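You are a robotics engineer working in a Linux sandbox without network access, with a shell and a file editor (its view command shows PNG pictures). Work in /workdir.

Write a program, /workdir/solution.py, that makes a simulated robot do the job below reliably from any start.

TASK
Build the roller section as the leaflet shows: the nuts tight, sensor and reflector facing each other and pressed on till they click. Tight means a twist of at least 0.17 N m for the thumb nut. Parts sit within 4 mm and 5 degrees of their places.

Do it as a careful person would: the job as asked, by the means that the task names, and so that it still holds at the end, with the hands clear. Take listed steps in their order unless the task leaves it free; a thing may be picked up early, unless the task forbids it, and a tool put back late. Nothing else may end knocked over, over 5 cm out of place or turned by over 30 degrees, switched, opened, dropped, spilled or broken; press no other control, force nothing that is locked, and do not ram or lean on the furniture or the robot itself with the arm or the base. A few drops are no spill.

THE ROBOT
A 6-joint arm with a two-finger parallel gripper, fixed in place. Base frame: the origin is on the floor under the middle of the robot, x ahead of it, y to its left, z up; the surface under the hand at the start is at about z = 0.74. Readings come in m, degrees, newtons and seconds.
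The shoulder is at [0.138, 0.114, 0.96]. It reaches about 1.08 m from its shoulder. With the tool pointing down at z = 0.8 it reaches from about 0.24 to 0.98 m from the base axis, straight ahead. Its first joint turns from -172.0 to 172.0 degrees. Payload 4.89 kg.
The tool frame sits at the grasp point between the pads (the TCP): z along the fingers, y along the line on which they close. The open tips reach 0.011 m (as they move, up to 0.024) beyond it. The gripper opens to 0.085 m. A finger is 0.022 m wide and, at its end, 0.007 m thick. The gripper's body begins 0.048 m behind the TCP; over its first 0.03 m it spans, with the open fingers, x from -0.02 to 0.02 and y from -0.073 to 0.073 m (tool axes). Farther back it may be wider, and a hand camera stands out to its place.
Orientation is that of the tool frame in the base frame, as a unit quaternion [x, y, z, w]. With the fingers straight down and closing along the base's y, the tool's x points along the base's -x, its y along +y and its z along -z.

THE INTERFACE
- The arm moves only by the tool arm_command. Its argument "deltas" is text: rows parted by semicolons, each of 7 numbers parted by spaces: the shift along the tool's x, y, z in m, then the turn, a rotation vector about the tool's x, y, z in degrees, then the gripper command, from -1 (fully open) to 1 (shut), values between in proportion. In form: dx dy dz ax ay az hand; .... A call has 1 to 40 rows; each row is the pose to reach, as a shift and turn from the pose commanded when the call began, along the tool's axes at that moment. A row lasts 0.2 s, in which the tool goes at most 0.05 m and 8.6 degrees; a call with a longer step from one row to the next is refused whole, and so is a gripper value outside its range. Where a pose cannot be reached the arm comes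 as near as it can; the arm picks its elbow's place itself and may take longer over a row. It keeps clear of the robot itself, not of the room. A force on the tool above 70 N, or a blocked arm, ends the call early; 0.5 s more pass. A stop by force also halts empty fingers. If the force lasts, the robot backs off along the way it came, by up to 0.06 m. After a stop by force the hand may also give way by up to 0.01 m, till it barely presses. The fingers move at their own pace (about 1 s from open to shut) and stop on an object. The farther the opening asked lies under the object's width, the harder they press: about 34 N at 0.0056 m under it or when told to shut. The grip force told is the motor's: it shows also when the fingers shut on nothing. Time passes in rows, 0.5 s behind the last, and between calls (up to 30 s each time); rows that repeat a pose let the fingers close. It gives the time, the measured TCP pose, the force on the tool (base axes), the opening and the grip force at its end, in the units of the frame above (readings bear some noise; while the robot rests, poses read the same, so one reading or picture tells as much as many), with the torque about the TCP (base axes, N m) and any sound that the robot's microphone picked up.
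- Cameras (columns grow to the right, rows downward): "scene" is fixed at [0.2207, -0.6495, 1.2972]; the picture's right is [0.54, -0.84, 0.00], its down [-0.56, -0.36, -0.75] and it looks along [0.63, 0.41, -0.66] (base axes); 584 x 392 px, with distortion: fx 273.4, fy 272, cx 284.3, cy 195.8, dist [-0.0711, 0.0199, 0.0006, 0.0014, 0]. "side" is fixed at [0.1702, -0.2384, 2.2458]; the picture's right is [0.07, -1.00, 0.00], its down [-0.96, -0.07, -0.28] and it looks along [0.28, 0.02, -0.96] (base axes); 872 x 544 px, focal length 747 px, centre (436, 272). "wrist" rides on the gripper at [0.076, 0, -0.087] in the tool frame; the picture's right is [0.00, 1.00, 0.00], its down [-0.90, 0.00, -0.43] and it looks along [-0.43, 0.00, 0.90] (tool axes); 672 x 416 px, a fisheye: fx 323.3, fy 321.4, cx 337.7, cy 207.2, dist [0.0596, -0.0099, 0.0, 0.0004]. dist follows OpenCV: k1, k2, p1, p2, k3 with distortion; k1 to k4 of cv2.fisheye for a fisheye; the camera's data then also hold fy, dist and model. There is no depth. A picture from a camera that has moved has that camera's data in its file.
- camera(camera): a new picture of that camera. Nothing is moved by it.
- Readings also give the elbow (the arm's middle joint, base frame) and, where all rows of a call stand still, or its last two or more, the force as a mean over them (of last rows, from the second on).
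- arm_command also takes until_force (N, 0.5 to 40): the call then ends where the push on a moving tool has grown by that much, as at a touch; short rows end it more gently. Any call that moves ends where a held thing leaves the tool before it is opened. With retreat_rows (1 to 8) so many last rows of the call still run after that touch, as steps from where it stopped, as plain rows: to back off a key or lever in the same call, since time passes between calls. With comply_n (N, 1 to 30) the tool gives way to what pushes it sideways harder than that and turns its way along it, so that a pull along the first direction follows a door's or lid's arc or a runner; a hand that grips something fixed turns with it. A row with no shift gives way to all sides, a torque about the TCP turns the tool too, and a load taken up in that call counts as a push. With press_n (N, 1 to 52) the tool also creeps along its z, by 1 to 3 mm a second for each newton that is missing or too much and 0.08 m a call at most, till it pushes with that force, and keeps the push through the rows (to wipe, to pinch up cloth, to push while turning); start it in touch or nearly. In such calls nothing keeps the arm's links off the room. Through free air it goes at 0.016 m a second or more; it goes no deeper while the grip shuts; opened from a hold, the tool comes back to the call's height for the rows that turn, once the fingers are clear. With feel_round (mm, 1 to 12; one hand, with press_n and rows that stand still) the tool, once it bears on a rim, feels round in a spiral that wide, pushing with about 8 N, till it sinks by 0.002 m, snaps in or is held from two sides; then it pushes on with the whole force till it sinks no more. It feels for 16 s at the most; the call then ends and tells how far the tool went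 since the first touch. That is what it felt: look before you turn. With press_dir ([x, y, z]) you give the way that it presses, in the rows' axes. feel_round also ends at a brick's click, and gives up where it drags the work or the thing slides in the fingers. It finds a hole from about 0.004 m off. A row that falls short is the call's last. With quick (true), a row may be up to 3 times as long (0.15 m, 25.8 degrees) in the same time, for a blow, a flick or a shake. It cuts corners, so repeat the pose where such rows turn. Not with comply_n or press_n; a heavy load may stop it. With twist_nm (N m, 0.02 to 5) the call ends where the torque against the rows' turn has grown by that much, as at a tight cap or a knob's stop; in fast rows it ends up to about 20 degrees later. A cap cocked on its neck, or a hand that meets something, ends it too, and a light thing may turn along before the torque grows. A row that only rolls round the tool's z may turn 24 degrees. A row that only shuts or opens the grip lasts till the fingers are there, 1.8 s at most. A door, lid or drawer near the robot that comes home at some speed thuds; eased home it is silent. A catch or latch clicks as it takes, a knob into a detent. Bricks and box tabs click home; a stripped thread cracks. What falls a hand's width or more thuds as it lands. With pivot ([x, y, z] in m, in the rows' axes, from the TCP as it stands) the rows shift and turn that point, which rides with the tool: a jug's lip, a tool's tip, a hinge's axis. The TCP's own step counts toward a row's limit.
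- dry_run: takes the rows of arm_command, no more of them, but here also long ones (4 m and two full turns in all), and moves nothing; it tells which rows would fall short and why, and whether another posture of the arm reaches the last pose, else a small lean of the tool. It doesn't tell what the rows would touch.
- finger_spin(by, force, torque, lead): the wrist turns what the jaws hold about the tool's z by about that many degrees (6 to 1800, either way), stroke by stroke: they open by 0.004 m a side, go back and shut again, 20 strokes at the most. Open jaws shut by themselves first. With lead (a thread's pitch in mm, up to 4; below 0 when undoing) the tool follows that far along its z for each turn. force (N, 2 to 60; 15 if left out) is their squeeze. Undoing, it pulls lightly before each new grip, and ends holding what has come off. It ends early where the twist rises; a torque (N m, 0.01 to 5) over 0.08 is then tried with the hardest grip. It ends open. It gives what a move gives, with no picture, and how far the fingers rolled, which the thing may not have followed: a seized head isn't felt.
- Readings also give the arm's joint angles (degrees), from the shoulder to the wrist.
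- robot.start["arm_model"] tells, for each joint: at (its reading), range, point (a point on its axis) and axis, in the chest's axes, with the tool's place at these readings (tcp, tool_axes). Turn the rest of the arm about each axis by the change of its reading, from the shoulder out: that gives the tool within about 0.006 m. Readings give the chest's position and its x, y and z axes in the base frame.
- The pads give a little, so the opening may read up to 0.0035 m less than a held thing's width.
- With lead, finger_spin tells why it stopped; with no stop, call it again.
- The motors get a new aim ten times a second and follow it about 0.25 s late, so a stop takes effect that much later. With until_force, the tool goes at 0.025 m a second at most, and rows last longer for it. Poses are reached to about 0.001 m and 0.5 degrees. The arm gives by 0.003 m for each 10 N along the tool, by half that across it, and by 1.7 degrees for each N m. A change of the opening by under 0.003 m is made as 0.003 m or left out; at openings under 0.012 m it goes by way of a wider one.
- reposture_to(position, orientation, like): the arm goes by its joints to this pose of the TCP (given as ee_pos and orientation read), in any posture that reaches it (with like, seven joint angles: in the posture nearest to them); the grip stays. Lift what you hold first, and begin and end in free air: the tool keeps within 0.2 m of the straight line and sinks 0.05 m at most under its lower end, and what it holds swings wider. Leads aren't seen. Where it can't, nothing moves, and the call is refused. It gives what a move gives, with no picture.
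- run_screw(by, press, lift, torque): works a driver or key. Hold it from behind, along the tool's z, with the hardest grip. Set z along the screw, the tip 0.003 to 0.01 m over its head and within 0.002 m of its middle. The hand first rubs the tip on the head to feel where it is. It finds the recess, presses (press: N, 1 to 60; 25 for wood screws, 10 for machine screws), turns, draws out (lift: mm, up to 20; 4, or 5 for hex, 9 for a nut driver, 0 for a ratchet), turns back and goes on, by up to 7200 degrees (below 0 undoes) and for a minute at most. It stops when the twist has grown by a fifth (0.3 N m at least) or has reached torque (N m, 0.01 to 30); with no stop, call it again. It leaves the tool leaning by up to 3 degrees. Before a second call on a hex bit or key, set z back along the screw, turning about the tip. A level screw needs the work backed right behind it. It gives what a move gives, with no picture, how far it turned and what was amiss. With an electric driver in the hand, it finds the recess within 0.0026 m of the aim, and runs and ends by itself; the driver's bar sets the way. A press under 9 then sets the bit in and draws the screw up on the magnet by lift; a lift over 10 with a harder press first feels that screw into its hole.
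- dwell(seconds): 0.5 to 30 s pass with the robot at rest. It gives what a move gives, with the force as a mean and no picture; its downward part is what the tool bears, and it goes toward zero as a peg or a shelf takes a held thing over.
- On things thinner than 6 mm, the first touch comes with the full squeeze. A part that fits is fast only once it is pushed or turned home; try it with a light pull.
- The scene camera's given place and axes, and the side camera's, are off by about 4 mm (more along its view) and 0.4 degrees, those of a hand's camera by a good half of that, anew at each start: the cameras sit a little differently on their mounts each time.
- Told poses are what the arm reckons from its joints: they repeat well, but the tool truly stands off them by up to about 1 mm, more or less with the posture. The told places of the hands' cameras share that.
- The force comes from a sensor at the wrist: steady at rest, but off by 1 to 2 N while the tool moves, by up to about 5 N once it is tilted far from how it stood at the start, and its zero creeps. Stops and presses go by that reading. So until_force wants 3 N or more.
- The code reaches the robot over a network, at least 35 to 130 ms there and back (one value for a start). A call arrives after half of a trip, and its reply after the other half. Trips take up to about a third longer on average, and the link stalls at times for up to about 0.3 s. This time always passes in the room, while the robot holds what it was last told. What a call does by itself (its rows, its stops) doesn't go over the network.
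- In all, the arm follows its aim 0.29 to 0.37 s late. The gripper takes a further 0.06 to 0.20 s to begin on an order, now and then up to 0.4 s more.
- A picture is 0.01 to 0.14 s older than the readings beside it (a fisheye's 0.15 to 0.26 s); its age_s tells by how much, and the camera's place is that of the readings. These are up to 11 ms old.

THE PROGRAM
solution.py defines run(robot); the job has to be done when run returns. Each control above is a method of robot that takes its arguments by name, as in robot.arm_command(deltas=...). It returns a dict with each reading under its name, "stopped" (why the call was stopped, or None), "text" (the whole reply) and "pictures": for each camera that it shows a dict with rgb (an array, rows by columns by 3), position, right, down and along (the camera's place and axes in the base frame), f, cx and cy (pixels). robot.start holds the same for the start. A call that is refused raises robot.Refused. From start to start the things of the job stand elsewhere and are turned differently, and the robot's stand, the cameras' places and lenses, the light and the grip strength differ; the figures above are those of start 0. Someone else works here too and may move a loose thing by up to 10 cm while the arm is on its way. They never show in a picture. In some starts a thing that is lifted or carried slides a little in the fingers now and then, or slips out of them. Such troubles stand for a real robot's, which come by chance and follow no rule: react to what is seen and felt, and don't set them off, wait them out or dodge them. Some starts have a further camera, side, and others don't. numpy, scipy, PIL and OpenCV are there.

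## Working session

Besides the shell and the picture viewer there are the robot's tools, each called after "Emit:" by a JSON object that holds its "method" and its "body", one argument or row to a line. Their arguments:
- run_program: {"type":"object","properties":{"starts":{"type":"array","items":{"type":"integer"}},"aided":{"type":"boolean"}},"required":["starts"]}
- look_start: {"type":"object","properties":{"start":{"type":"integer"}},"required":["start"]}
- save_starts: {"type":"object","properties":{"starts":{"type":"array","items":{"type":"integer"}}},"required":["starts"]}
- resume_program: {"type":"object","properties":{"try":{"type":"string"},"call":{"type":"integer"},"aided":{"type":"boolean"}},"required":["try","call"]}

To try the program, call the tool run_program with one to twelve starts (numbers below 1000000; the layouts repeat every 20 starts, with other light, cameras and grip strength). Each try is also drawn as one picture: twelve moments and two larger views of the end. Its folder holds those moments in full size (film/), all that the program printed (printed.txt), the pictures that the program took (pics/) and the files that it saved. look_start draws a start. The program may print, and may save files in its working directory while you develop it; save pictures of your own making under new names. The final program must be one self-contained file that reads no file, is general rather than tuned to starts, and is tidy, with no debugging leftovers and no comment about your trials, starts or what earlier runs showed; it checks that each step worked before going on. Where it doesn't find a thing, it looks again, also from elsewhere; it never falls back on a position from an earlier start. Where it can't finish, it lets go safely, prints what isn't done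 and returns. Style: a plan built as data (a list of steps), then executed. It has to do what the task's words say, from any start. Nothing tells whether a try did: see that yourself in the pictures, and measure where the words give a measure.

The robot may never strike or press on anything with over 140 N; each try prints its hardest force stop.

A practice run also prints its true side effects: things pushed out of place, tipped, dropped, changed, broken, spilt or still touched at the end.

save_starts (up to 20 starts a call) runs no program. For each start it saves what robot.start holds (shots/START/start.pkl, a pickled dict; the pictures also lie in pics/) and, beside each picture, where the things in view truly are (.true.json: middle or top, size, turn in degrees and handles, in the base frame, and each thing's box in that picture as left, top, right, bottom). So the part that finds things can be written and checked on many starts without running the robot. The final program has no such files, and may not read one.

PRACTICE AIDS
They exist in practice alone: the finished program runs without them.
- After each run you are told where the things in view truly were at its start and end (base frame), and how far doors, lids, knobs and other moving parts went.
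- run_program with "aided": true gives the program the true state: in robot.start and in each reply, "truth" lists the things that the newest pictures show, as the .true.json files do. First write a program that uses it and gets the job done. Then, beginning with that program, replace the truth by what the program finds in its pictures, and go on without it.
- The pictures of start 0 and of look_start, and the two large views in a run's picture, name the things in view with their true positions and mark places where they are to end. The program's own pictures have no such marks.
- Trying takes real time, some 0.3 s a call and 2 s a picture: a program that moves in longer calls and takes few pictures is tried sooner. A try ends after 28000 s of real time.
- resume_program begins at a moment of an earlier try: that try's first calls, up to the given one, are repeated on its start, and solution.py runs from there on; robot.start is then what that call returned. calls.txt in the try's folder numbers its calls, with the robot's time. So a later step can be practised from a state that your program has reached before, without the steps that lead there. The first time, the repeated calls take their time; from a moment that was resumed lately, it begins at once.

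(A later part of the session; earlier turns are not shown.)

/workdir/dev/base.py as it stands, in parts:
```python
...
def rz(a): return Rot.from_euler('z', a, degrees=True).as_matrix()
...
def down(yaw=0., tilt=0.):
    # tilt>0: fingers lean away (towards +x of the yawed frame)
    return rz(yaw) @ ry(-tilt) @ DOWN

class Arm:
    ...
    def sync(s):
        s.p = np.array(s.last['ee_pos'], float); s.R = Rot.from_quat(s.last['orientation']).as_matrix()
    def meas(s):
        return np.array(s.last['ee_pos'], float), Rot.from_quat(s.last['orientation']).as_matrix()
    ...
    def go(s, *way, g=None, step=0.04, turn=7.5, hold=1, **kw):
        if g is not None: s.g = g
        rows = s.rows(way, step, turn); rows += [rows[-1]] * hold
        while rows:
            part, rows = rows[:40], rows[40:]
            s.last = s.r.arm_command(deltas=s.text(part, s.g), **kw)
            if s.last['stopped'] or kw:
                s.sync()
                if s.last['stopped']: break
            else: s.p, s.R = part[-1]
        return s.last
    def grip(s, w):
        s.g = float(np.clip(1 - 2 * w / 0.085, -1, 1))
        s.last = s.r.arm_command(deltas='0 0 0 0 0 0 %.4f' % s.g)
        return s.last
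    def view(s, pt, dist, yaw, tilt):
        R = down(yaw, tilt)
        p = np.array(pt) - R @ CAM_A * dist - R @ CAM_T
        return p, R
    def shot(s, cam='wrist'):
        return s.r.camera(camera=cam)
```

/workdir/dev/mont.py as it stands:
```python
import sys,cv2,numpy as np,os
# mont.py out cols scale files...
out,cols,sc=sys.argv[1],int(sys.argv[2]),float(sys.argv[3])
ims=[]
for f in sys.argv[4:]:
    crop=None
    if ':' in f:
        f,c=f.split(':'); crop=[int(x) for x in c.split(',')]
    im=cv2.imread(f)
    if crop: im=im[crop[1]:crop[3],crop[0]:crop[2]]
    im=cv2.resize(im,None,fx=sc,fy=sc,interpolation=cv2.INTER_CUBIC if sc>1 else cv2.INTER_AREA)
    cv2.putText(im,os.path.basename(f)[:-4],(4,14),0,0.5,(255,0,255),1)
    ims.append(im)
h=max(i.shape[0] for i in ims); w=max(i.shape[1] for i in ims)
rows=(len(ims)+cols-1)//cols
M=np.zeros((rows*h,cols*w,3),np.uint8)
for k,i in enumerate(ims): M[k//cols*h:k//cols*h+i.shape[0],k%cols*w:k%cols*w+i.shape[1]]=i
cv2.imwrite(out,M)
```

View /workdir/v/m.png

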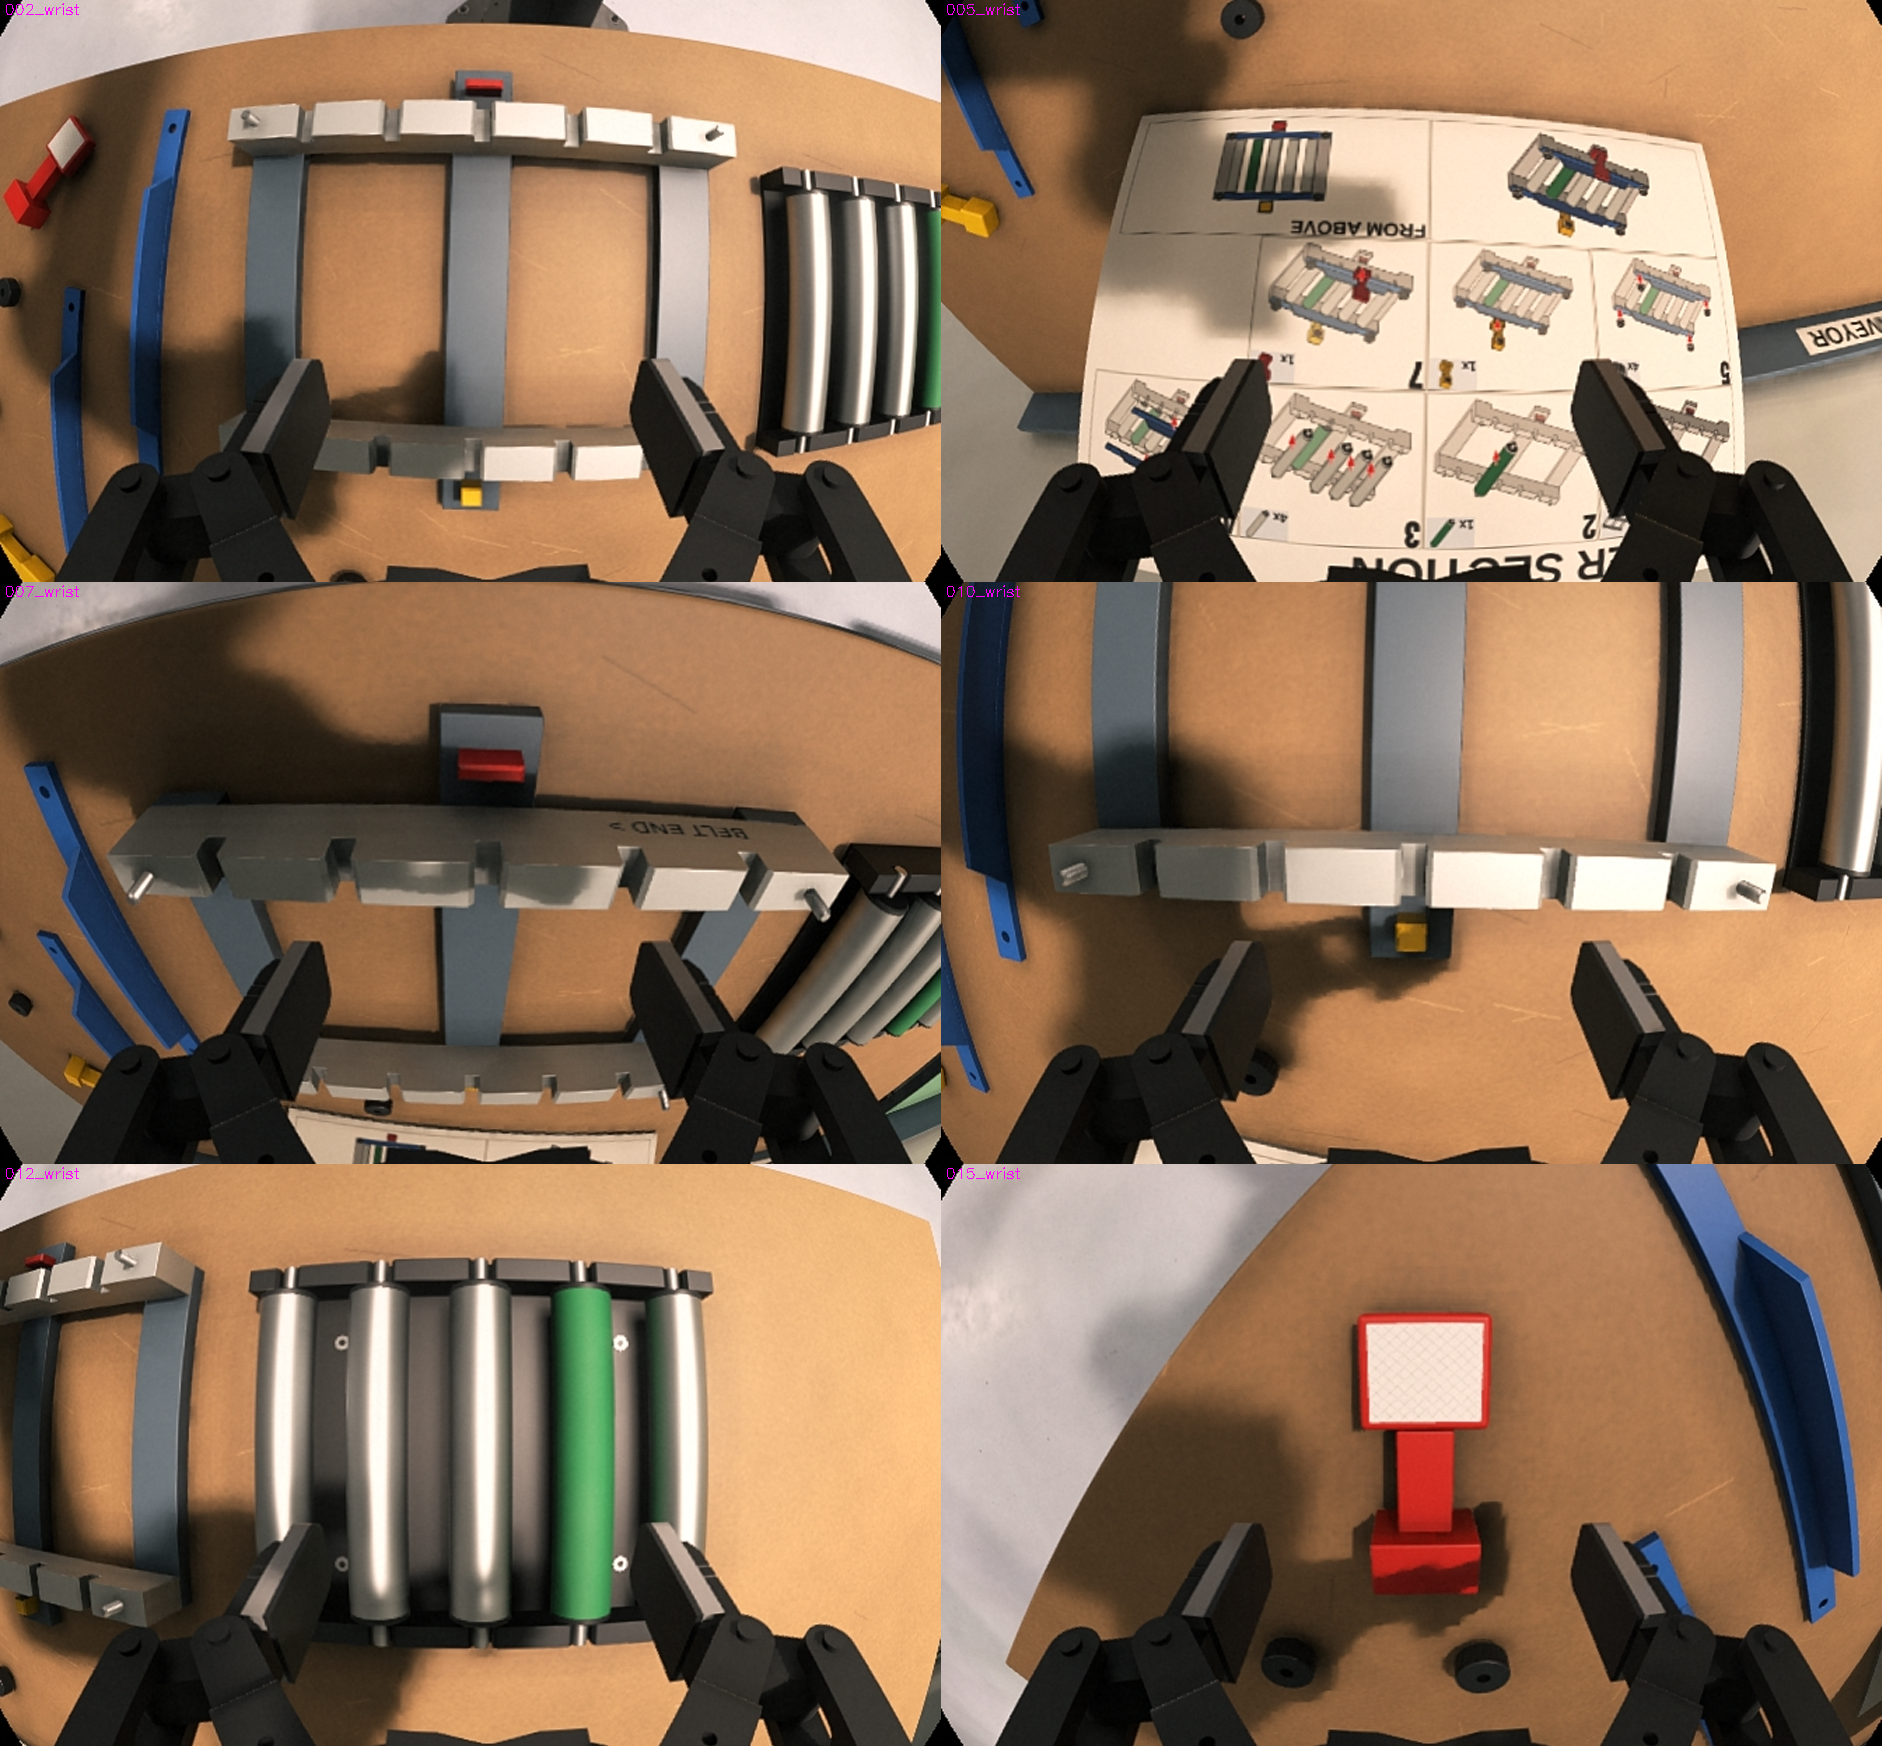

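```bash
cd /workdir; python3 - <<'EOF'
s=open('dev/base.py').read()
s=s.replace("""            else: s.p, s.R = part[-1]
""","""            else:
                s.p, s.R = part[-1]
                if np.linalg.norm(s.meas()[0] - s.p) > 0.006:
                    print('SHORT', s.p, s.last['text']); s.sync(); break
""")
open('dev/base.py','w').write(s)
EOF
cat > dev/e1.py <<'EOF'
def run(robot):
    a = Arm(robot)
    def look(pt, d, yaw, tilt, safe=0.90):
        p, R = a.view(pt, d, yaw, tilt)
        hi = max(safe, p[2])
        r = a.go(([a.p[0], a.p[1], max(a.p[2], safe)], a.R), ([p[0], p[1], hi], R), (p, R), hold=2)
        print('want', p.round(4), 'got', r['ee_pos'], r['stopped'], r['joint angles'])
        r = a.shot()
        return r
    S = [0.471, -0.385, 0.754]
    look(S, 0.16, -87, -10)
    look(S, 0.16, -87, 20)
    look(S, 0.16, 0, 25)
    look(S, 0.16, 93, 25)
    look(S, 0.16, -177, 25)
    F = [0.479, -0.521, 0.751]
    look(F, 0.16, -123, 25)
    look(F, 0.16, -33, 25)
    look(F, 0.16, 57, 25)
    look([0.414, -0.358, 0.75], 0.145, -40, 0)
    G = [0.545, -0.245, 0.75]
    look(G, 0.2, -84, -20)
    look(G, 0.2, 6, 10)
    look([0.68,-0.24,0.75], 0.15, 6, 0)
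    look([0.639, -0.056, 0.77], 0.25, 0, -25)
    look([0.639, -0.056, 0.77], 0.25, -90, -25)
    look([0.639, -0.056, 0.77], 0.25, 90, -25)
    look([0.639, -0.18, 0.77], 0.16, 0, 0)
    look([0.639, -0.18, 0.77], 0.16, 90, 10)
    look([0.639, 0.07, 0.77], 0.16, 0, 0)
    look([0.639, 0.07, 0.77], 0.16, -90, 10)
EOF
cat dev/base.py dev/e1.py > solution.py
```

```text
(no output)
```

Emit:
{"method": "run_program", "body": {
  "starts": [16]
}}

```text
start 16: the program ran to its end; ended at 79 s after 38 calls; force stops 0; side effects: none; picture: runs/003_start16/film.png
truly, at the start (base frame, m): roller frame middle [0.639, -0.056, 0.77], turned 0.0 degrees; steel roller middle [0.58, 0.364, 0.764], turned -90.0 degrees; steel roller middle [0.58, 0.214, 0.764], turned -90.0 degrees; steel roller middle [0.58, 0.166, 0.764], turned -90.0 degrees; brake roller middle [0.58, 0.314, 0.764], turned -90.0 degrees; steel roller middle [0.58, 0.264, 0.764], turned -90.0 degrees; side guide middle [0.545, -0.245, 0.755], turned -174.0 degrees; side guide middle [0.595, -0.307, 0.755], turned -1.0 degrees; thumb nut middle [0.641, -0.553, 0.748], turned 73.0 degrees; thumb nut middle [0.414, -0.358, 0.748], turned 83.0 degrees; thumb nut middle [0.576, -0.362, 0.748], turned -70.0 degrees; thumb nut middle [0.618, -0.456, 0.748], turned 7.0 degrees; beam sensor middle [0.471, -0.385, 0.754], turned -177.0 degrees; reflector middle [0.479, -0.521, 0.751], turned -33.0 degrees
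truly, at the end (base frame, m): roller frame middle [0.639, -0.056, 0.77], turned 0.0 degrees; steel roller middle [0.58, 0.364, 0.764], turned -90.0 degrees; steel roller middle [0.58, 0.214, 0.764], turned -90.0 degrees; steel roller middle [0.58, 0.166, 0.764], turned -90.0 degrees; brake roller middle [0.58, 0.314, 0.764], turned -90.0 degrees; steel roller middle [0.58, 0.264, 0.764], turned -90.0 degrees; side guide middle [0.545, -0.245, 0.755], turned -174.0 degrees; side guide middle [0.595, -0.307, 0.755], turned -1.0 degrees; thumb nut middle [0.641, -0.553, 0.748], turned 73.0 degrees; thumb nut middle [0.414, -0.358, 0.748], turned 83.0 degrees; thumb nut middle [0.576, -0.362, 0.748], turned -70.0 degrees; thumb nut middle [0.618, -0.456, 0.748], turned 7.0 degrees; beam sensor middle [0.471, -0.385, 0.754], turned -177.0 degrees; reflector middle [0.479, -0.521, 0.751], turned -33.0 degrees; leaflet middle [0.948, -0.137, 0.873], turned -80.0 degrees
(1 is at the shoulder); short by 0.0 m and 6.0 degrees)
joints allow a turn about the tool's z of: [350.0, 0.0]
chest position: [-0.0002, -0.0002, 0.9601]
chest axes: [[1.0, 0.0, 0.0], [0.0, 1.0, 0.0], [0.0, 0.0, 1.0]]
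want [ 0.4886 -0.3841  0.8092] got [0.4772, -0.3969, 0.8995] None [-57.8, 30.3, 0.0, 84.7, 90.1, 88.2, -175.5]
SHORT [ 0.4886085  -0.50620421  0.80624854] time_s: 20.8
ee_pos: [0.4788, -0.3964, 0.9002]
orientation: [0.836, -0.506, -0.186, -0.105]
contact_force: [0.2, 0.5, 0.2]
ft_torque: [-0.06, 0.01, 0.03]
opening: 0.0852
grasp_force: 0.2
joint angles: [-57.5, 30.3, 0.0, 84.6, 90.2, 88.6, -175.4]
elbow: [0.1811, -0.177, 1.327]
out of reach, approached as far as the arm can: row 2 (row 2: joint 6 at its end (1 is at the shoulder); short by 0.007 m and 7.0 degrees)
joints allow a turn about the tool's z of: [350.0, 0.0]
chest position: [-0.0002, -0.0002, 0.9601]
chest axes: [[1.0, 0.0, 0.0], [0.0, 1.0, 0.0], [0.0, 0.0, 1.0]]
want [ 0.4886 -0.5062  0.8062] got [0.4788, -0.3964, 0.9002] None [-57.5, 30.3, 0.0, 84.6, 90.2, 88.6, -175.4]
want [ 0.4642 -0.5114  0.8062] got [0.4638, -0.5118, 0.8057] None [-68.9, 32.8, 0.0, 113.6, 166.8, 76.0, -33.5]
want [ 0.4694 -0.5358  0.8062] got [0.4687, -0.5353, 0.8057] None [-71.1, 42.1, 0.0, 82.5, 108.1, 70.8, -130.8]
want [ 0.4246 -0.3669  0.794 ] got [0.4244, -0.3666, 0.7941] None [-60.1, 23.1, 0.0, 120.2, 143.0, 90.1, -20.3]
want [ 0.5474 -0.2677  0.8414] got [0.5468, -0.2678, 0.8411] None [-48.0, 26.6, 0.0, 101.7, 111.3, 78.4, 34.1]
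want [ 0.5192 -0.2477  0.8405] got [0.5187, -0.2472, 0.841] None [-47.1, 15.9, 0.0, 123.9, 145.5, 82.0, -52.5]
want [ 0.6916 -0.2388  0.7985] got [0.6912, -0.2381, 0.7978] None [-32.2, 38.2, 0.0, 92.0, 130.0, 89.8, -38.2]
want [ 0.6693 -0.056   0.909 ] got [0.6689, -0.0567, 0.9095] None [-15.4, 35.1, 0.0, 75.4, 85.8, 96.3, -14.1]
want [ 0.639  -0.0863  0.909 ] got [0.6387, -0.0868, 0.9099] None [-30.7, 22.3, 0.0, 98.4, 106.9, 68.9, 56.6]
want [ 0.639  -0.0257  0.909 ] got [0.6387, -0.026, 0.9098] None [-5.8, 21.0, 0.0, 105.2, 128.8, 114.7, -96.5]
want [ 0.6464 -0.18    0.8275] got [0.6457, -0.1799, 0.8275] None [-29.7, 29.1, 0.0, 102.6, 131.4, 89.9, -29.9]
want [ 0.639  -0.1827  0.8279] got [0.638, -0.1827, 0.8278] None [-33.7, 29.4, 0.0, 100.9, 124.4, 81.8, -124.0]
want [0.6464 0.07   0.8275] got [0.6458, 0.0705, 0.8287] None [-6.3, 26.5, 0.0, 106.8, 133.2, 90.0, -6.4]
want [0.639  0.0727 0.8279] got [0.6386, 0.0729, 0.8289] None [-2.0, 26.9, 0.0, 106.8, 133.7, 99.7, 88.1]
```

```bash
cd /workdir; F=($(ls runs/003_start16/pics/*wrist.png | grep -v 000_)); python3 dev/mont.py v/m.png 3 1.6 ${F[0]}:150,60,520,330 ${F[1]}:150,60,520,330 ${F[2]}:150,60,520,330 ${F[3]}:150,60,520,330 ${F[6]}:150,60,520,330 ${F[7]}:150,60,520,330 ${F[8]}:150,60,520,330 ${F[10]}:150,60,520,330  ${F[11]}:150,60,520,330; python3 dev/mont.py v/m2.png 2 1.3 ${F[9]} ${F[13]} ${F[15]} ${F[16]} ${F[17]} ${F[18]}
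```

```text
(no output)
```

View /workdir/v/m.png

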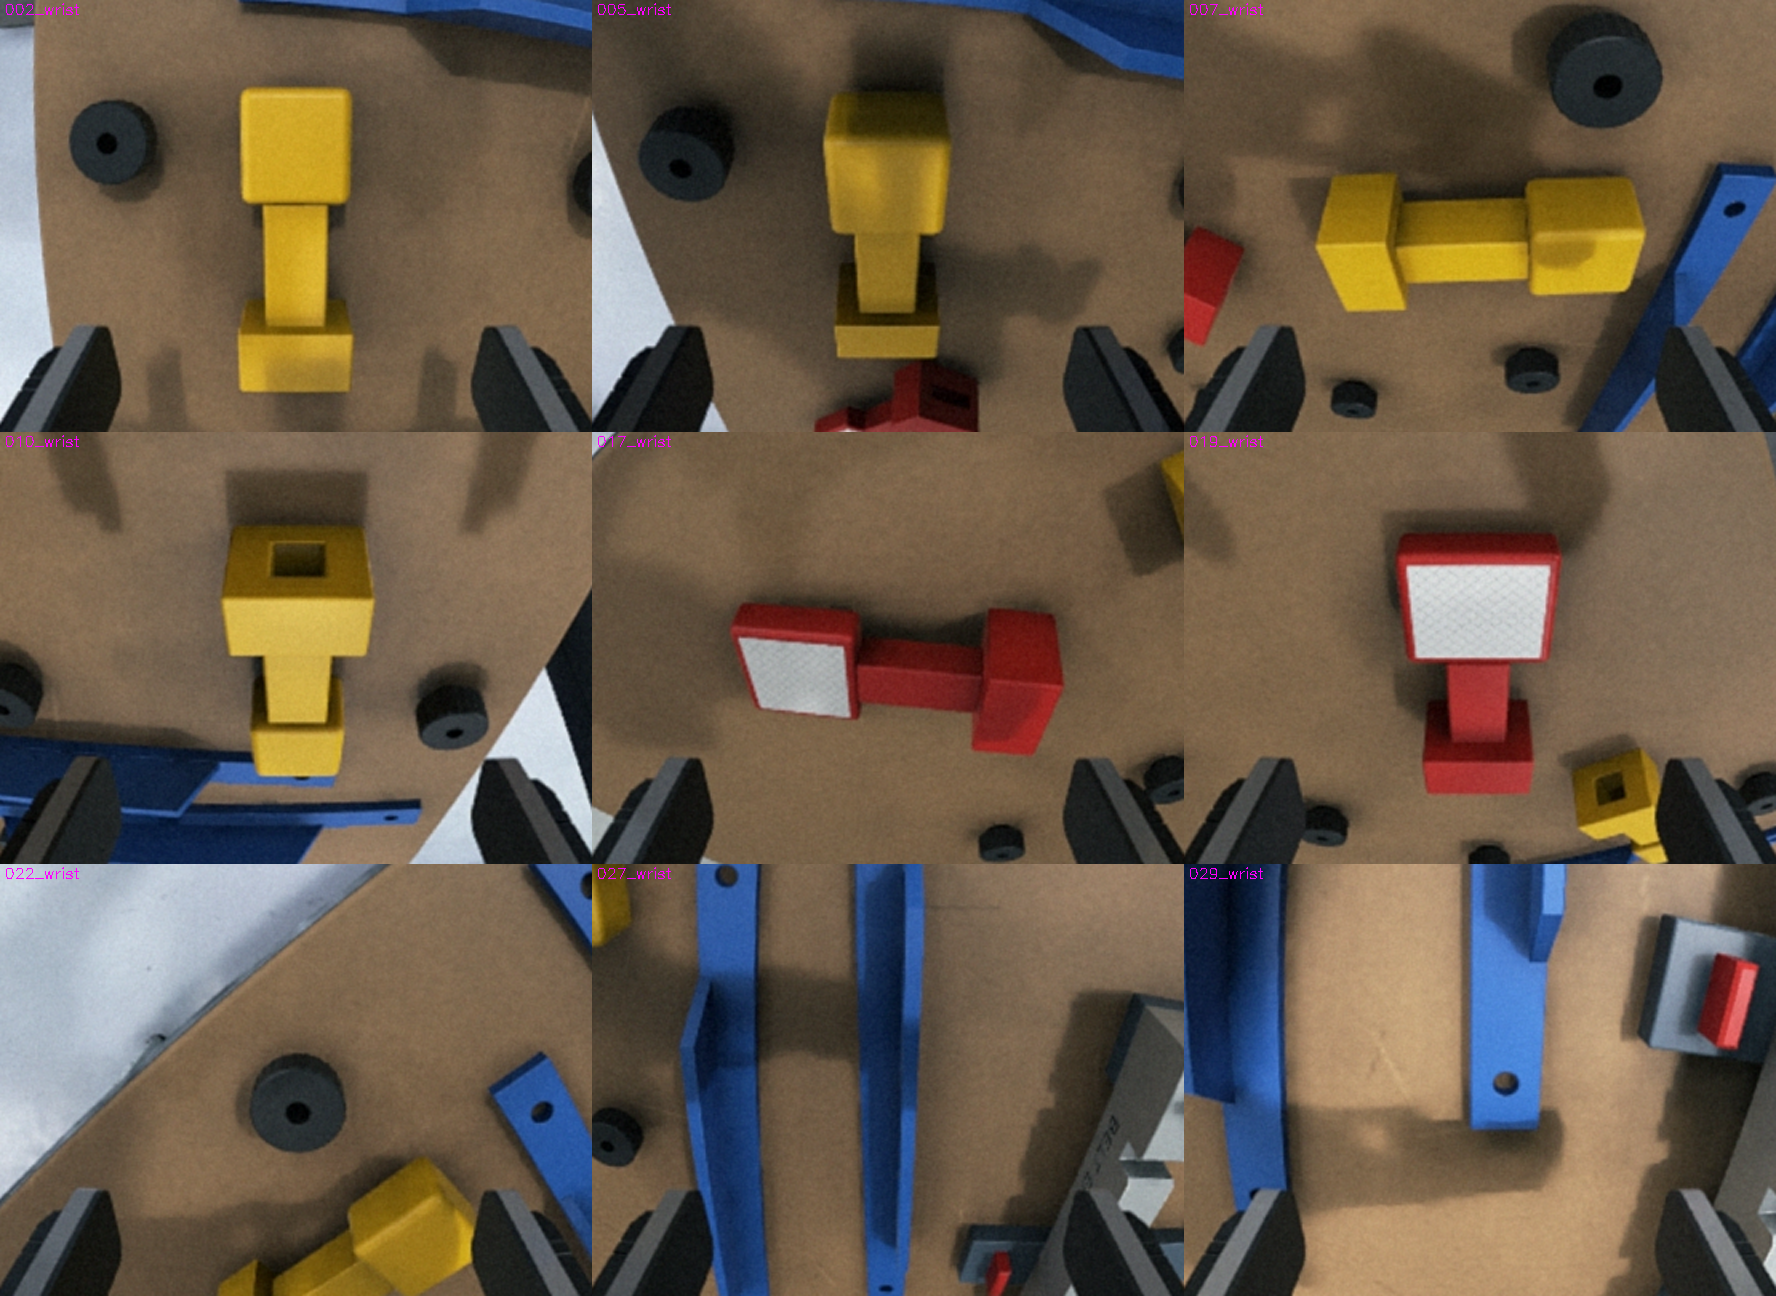

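View /workdir/v/m2.png

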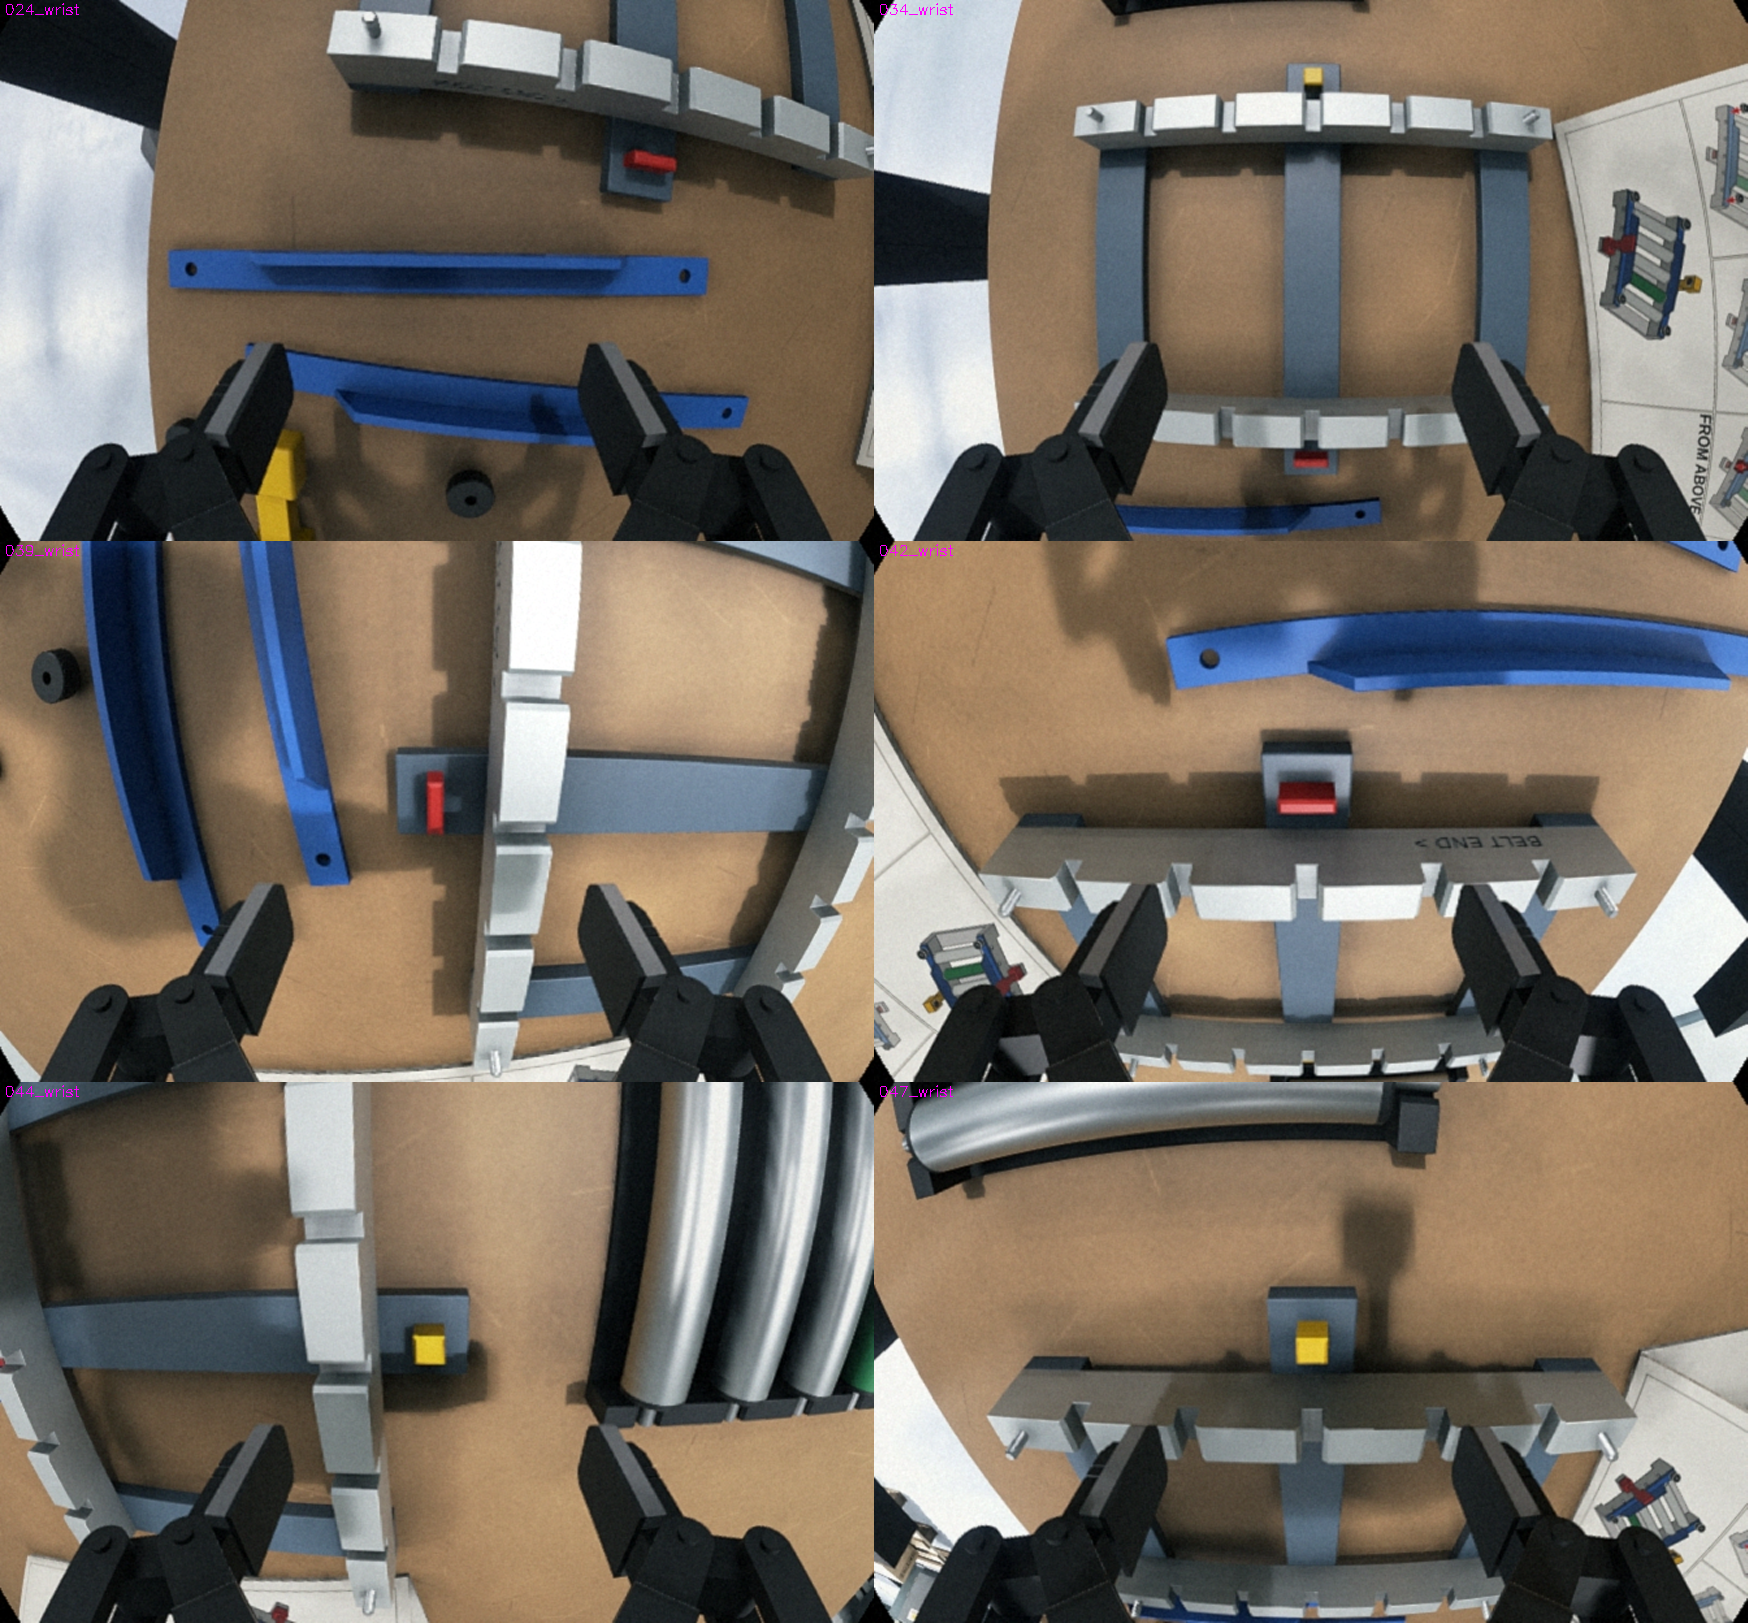

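```bash
cd /workdir; cat > dev/e1.py <<'EOF'
def run(robot):
    a = Arm(robot)
    def look(pt, d, yaw, tilt, safe=0.90):
        p, R = a.view(pt, d, yaw, tilt)
        r = a.go((p, R), hold=2)
        r = a.shot()
        return r
    def err(tag):
        p, R = a.meas()
        print(tag, 'dp mm', ((p - a.p) * 1000).round(2), 'dr deg', Rot.from_matrix(R @ a.R.T).as_rotvec(degrees=True).round(2), a.last['time_s'], a.last['contact_force'], a.last.get('mean force'))
    print(robot.start['orientation'])
    C = np.array([0.888, -0.036, 0.873]); yaw = 10
    ex = rz(yaw) @ np.array([0, -1, 0]); up = rz(yaw) @ np.array([0.7, 0, 0.7])
    look(C, 0.3, yaw, 25); err('a')
    for u, v in [(0.15, 0.06), (0.05, 0.0), (-0.05, 0.0), (-0.1, -0.085), (0.1, -0.085)]:
        look(C + ex * u + up * v, 0.20, yaw, 25); err('l')
    look(C, 0.3, yaw, 25); err('a')
    P = np.array([0.6, -0.1, 0.9])
    a.go((P, down(0, 0)), hold=0); err('h0')
    for i in range(3):
        a.go((P, down(0, 0)), hold=0); err('again')
    for d in [(0.0005, 0, 0), (0.001, 0, 0), (0.002, 0, 0), (0.001, 0, 0), (0, 0, 0), (0, 0.0005, 0), (0, 0.001, 0), (0, 0, 0), (0, 0, -0.001), (0, 0, -0.02), (0, 0, 0)]:
        a.go((P + d, down(0, 0)), hold=1); err(str(d))
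    for y in [0.2, 0.4, 1, 0.8, 0, 30, 0]:
        a.go((P, down(y, 0)), hold=1); err(str(y))
    print(a.last['orientation'], a.last['text'])
    for w in [0.06, 0.04, 0.025, 0.01, 0.0]:
        r = a.grip(w); print(w, r['opening'], r['grasp_force'], r['time_s']); a.shot()
    print(robot.dry_run(deltas='0 0 0 0 0 170 0; 0 0 0 0 0 -170 0; -0.5 0 0 0 0 0 0'))
EOF
cat dev/base.py dev/e1.py > solution.py
```

```text
(no output)
```

Emit:
{"method": "run_program", "body": {
  "starts": [7]
}}

```text
start 7: the program ran to its end; ended at 45 s after 47 calls; force stops 0; side effects: none; picture: runs/004_start7/film.png
truly, at the start (base frame, m): roller frame middle [0.587, -0.008, 0.77], turned -95.0 degrees; steel roller middle [0.58, 0.414, 0.764], turned -90.0 degrees; steel roller middle [0.58, 0.264, 0.764], turned -90.0 degrees; steel roller middle [0.58, 0.216, 0.764], turned -90.0 degrees; brake roller middle [0.58, 0.364, 0.764], turned -90.0 degrees; steel roller middle [0.58, 0.314, 0.764], turned -90.0 degrees; side guide middle [0.545, -0.203, 0.755], turned 0.0 degrees; side guide middle [0.587, -0.277, 0.755], turned -14.0 degrees; thumb nut middle [0.779, -0.367, 0.748], turned -109.0 degrees; thumb nut middle [0.596, -0.449, 0.748], turned 59.0 degrees; thumb nut middle [0.429, -0.483, 0.748], turned -139.0 degrees; thumb nut middle [0.665, -0.402, 0.748], turned 17.0 degrees; beam sensor middle [0.586, -0.535, 0.754], turned 39.0 degrees; reflector middle [0.422, -0.318, 0.751], turned 20.0 degrees; leaflet middle [0.888, -0.036, 0.873], turned -80.0 degrees
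truly, at the end (base frame, m): roller frame middle [0.587, -0.008, 0.77], turned -95.0 degrees; steel roller middle [0.58, 0.414, 0.764], turned -90.0 degrees; steel roller middle [0.58, 0.264, 0.764], turned -90.0 degrees; steel roller middle [0.58, 0.216, 0.764], turned -90.0 degrees; brake roller middle [0.58, 0.364, 0.764], turned -90.0 degrees; steel roller middle [0.58, 0.314, 0.764], turned -90.0 degrees; side guide middle [0.545, -0.203, 0.755], turned 0.0 degrees; side guide middle [0.587, -0.277, 0.755], turned -14.0 degrees; thumb nut middle [0.779, -0.367, 0.748], turned -109.0 degrees; thumb nut middle [0.596, -0.449, 0.748], turned 59.0 degrees; thumb nut middle [0.429, -0.483, 0.748], turned -139.0 degrees; thumb nut middle [0.665, -0.402, 0.748], turned 17.0 degrees; beam sensor middle [0.586, -0.535, 0.754], turned 39.0 degrees; reflector middle [0.422, -0.318, 0.751], turned 20.0 degrees; leaflet middle [0.888, -0.036, 0.873], turned -80.0 degrees
0.01]
(0.0005, 0, 0) dp mm [-0.5 -0.3  1. ] dr deg [-0.   -0.11 -0.11] 19.1 [-0.1, -0.2, 0.0] None
(0.001, 0, 0) dp mm [-1.  -0.3  1. ] dr deg [-0.   -0.11 -0.11] 20.1 [0.0, 0.1, 0.1] None
(0.002, 0, 0) dp mm [-0.6 -0.2  0.7] dr deg [-0.   -0.11 -0.11] 21.2 [-0.1, 0.1, 0.2] None
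(0.001, 0, 0) dp mm [ 0.4 -0.3  0.7] dr deg [-0.   -0.11 -0.11] 22.3 [0.0, 0.0, 0.0] None
(0, 0, 0) dp mm [ 0.1 -0.3  0.8] dr deg [ 0.   -0.11 -0.23] 23.4 [0.1, 0.0, 0.1] None
(0, 0.0005, 0) dp mm [-0.6 -0.2 -0.5] dr deg [-0.   -0.11 -0.11] 24.4 [0.3, 0.1, -0.1] None
(0, 0.001, 0) dp mm [-0.6 -0.7 -0.4] dr deg [-0.   -0.11 -0.11] 25.5 [0.0, 0.1, 0.0] None
(0, 0, 0) dp mm [ 0.3 -0.2 -0.2] dr deg [ 0.   -0.11 -0.23] 26.6 [-0.1, 0.0, 0.0] None
(0, 0, -0.001) dp mm [ 0.3 -0.2  0.8] dr deg [-0.   -0.11 -0.11] 27.6 [-0.1, 0.1, 0.2] None
(0, 0, -0.02) dp mm [ 0.2 -0.2  0.2] dr deg [-0.   -0.11 -0.11] 28.7 [-0.3, 0.1, 0.2] None
(0, 0, 0) dp mm [ 0.  -0.2 -0.1] dr deg [ 0.   -0.11 -0.23] 29.8 [-0.3, 0.3, -0.3] None
0.2 dp mm [ 0.  -0.2 -0.2] dr deg [ 0.   -0.11 -0.43] 30.9 [-0.1, 0.1, -0.8] None
0.4 dp mm [ 0.  -0.2 -0.2] dr deg [ 0.   -0.11 -0.06] 31.9 [-0.1, -0.1, -0.7] None
1 dp mm [ 0.  -0.2 -0.1] dr deg [ 0.   -0.11 -0.08] 33.0 [-0.1, 0.0, -0.6] None
0.8 dp mm [ 0.  -0.2 -0.2] dr deg [ 0.   -0.11  0.  ] 34.1 [-0.1, 0.1, -0.6] None
0 dp mm [ 0.  -0.2 -0.1] dr deg [-0.   -0.11 -0.34] 35.1 [0.0, -0.2, -0.5] None
30 dp mm [ 0.1 -0.2 -0.1] dr deg [ 0.03 -0.11  0.02] 36.8 [-0.1, 0.1, -0.6] None
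0 dp mm [ 0.1 -0.2  0. ] dr deg [-0.   -0.11 -0.23] 38.5 [-0.3, 0.0, -0.4] None
[0.002, 1.0, 0.0, 0.001] time_s: 38.5
ee_pos: [0.6001, -0.1002, 0.9]
orientation: [0.002, 1.0, 0.0, 0.001]
contact_force: [-0.3, 0.0, -0.4]
ft_torque: [0.01, -0.02, -0.02]
opening: 0.0852
grasp_force: 0.0
joint angles: [-24.6, 15.4, 0.0, 110.1, 125.6, 90.0, -24.4]
elbow: [0.1659, -0.0409, 1.3699]
joints allow a turn about the tool's z of: [200.0, -150.0]
chest position: [-0.0, 0.0, 0.9599]
chest axes: [[1.0, 0.0, 0.0], [0.0, 1.0, 0.0], [0.0, 0.0, 1.0]]
0.06 0.0604 0.1 39.8
0.04 0.0405 0.0 41.1
0.025 0.0252 0.1 42.2
0.01 0.0104 0.1 43.3
0.0 0.0 20.9 44.6
{'stopped': None, 'text': 'would fall short: row 2, 3 (row 2: joint 6 at its end (1 is at the shoulder); short by 0.002 m and 18.0 degrees; no clear posture reaches the last pose from here)', 'would fall short': 'row 2, 3 (row 2: joint 6 at its end (1 is at the shoulder); short by 0.002 m and 18.0 degrees; no clear posture reaches the last pose from here)', 'pictures': {}}
```

```bash
cd /workdir; head -14 runs/004_start7/printed.txt; python3 - <<'EOF'
import cv2,glob,numpy as np
F=sorted(f for f in glob.glob('runs/004_start7/pics/*wrist.png') if '000_' not in f)
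ims=[cv2.resize(cv2.imread(f)[::-1,::-1][110:416,130:560],None,fx=2.1,fy=2.1,interpolation=cv2.INTER_CUBIC) for f in [F[1],F[2],F[4],F[5]]]
cv2.imwrite('v/m.png',np.vstack([np.hstack(ims[:2]),np.hstack(ims[2:])]))
EOF
```

```text
[-0.001, 1.0, 0.0, 0.001]
a dp mm [-0.29 -0.6  -0.28] dr deg [-0.1   0.3  -0.14] 1.9 [-0.5, 0.1, -0.2] [0.43, 0.15, 0.16]
l dp mm [-0.28 -0.56 -0.14] dr deg [-0.07 -0.04 -0.15] 4.0 [-0.1, 0.5, -0.5] [0.49, 0.15, -0.48]
l dp mm [-0.45 -0.54 -0.04] dr deg [-0.07 -0.04 -0.15] 5.8 [0.3, 0.1, -0.1] [-0.26, 0.44, -0.27]
l dp mm [-0.59 -0.62 -0.04] dr deg [-0.07 -0.04 -0.15] 7.5 [0.1, -0.1, -0.1] [-0.28, 0.22, -0.2]
l dp mm [-0.11 -0.53  0.26] dr deg [-0.07 -0.04 -0.15] 9.2 [-0.1, 0.1, -0.4] [-0.23, 0.34, -0.27]
l dp mm [-0.24 -0.37 -0.14] dr deg [ 0.04 -0.03 -0.12] 11.5 [-0.3, 0.6, -0.5] [0.09, 0.1, -0.61]
a dp mm [ 0.11 -0.5   0.22] dr deg [-0.07 -0.04 -0.15] 13.5 [0.0, 0.2, -0.8] [-0.29, 0.63, -0.43]
h0 dp mm [-0.2 -0.4  1. ] dr deg [ 0.   -0.23 -0.23] 15.4 [0.2, 0.0, -0.2] None
again dp mm [ 0.  -0.3  1. ] dr deg [-0.   -0.11 -0.11] 16.2 [0.1, -0.2, 0.1] [0.21, -0.06, 0.02]
again dp mm [ 0.  -0.3  1. ] dr deg [-0.   -0.11 -0.11] 17.1 [0.1, -0.2, 0.0] [0.19, -0.06, -0.01]
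again dp mm [ 0.  -0.3  1. ] dr deg [-0.   -0.11 -0.11] 18.0 [0.3, 0.0, 0.0] [0.19, -0.06, -0.01]
(0.0005, 0, 0) dp mm [-0.5 -0.3  1. ] dr deg [-0.   -0.11 -0.11] 19.1 [-0.1, -0.2, 0.0] None
(0.001, 0, 0) dp mm [-1.  -0.3  1. ] dr deg [-0.   -0.11 -0.11] 20.1 [0.0, 0.1, 0.1] None
```

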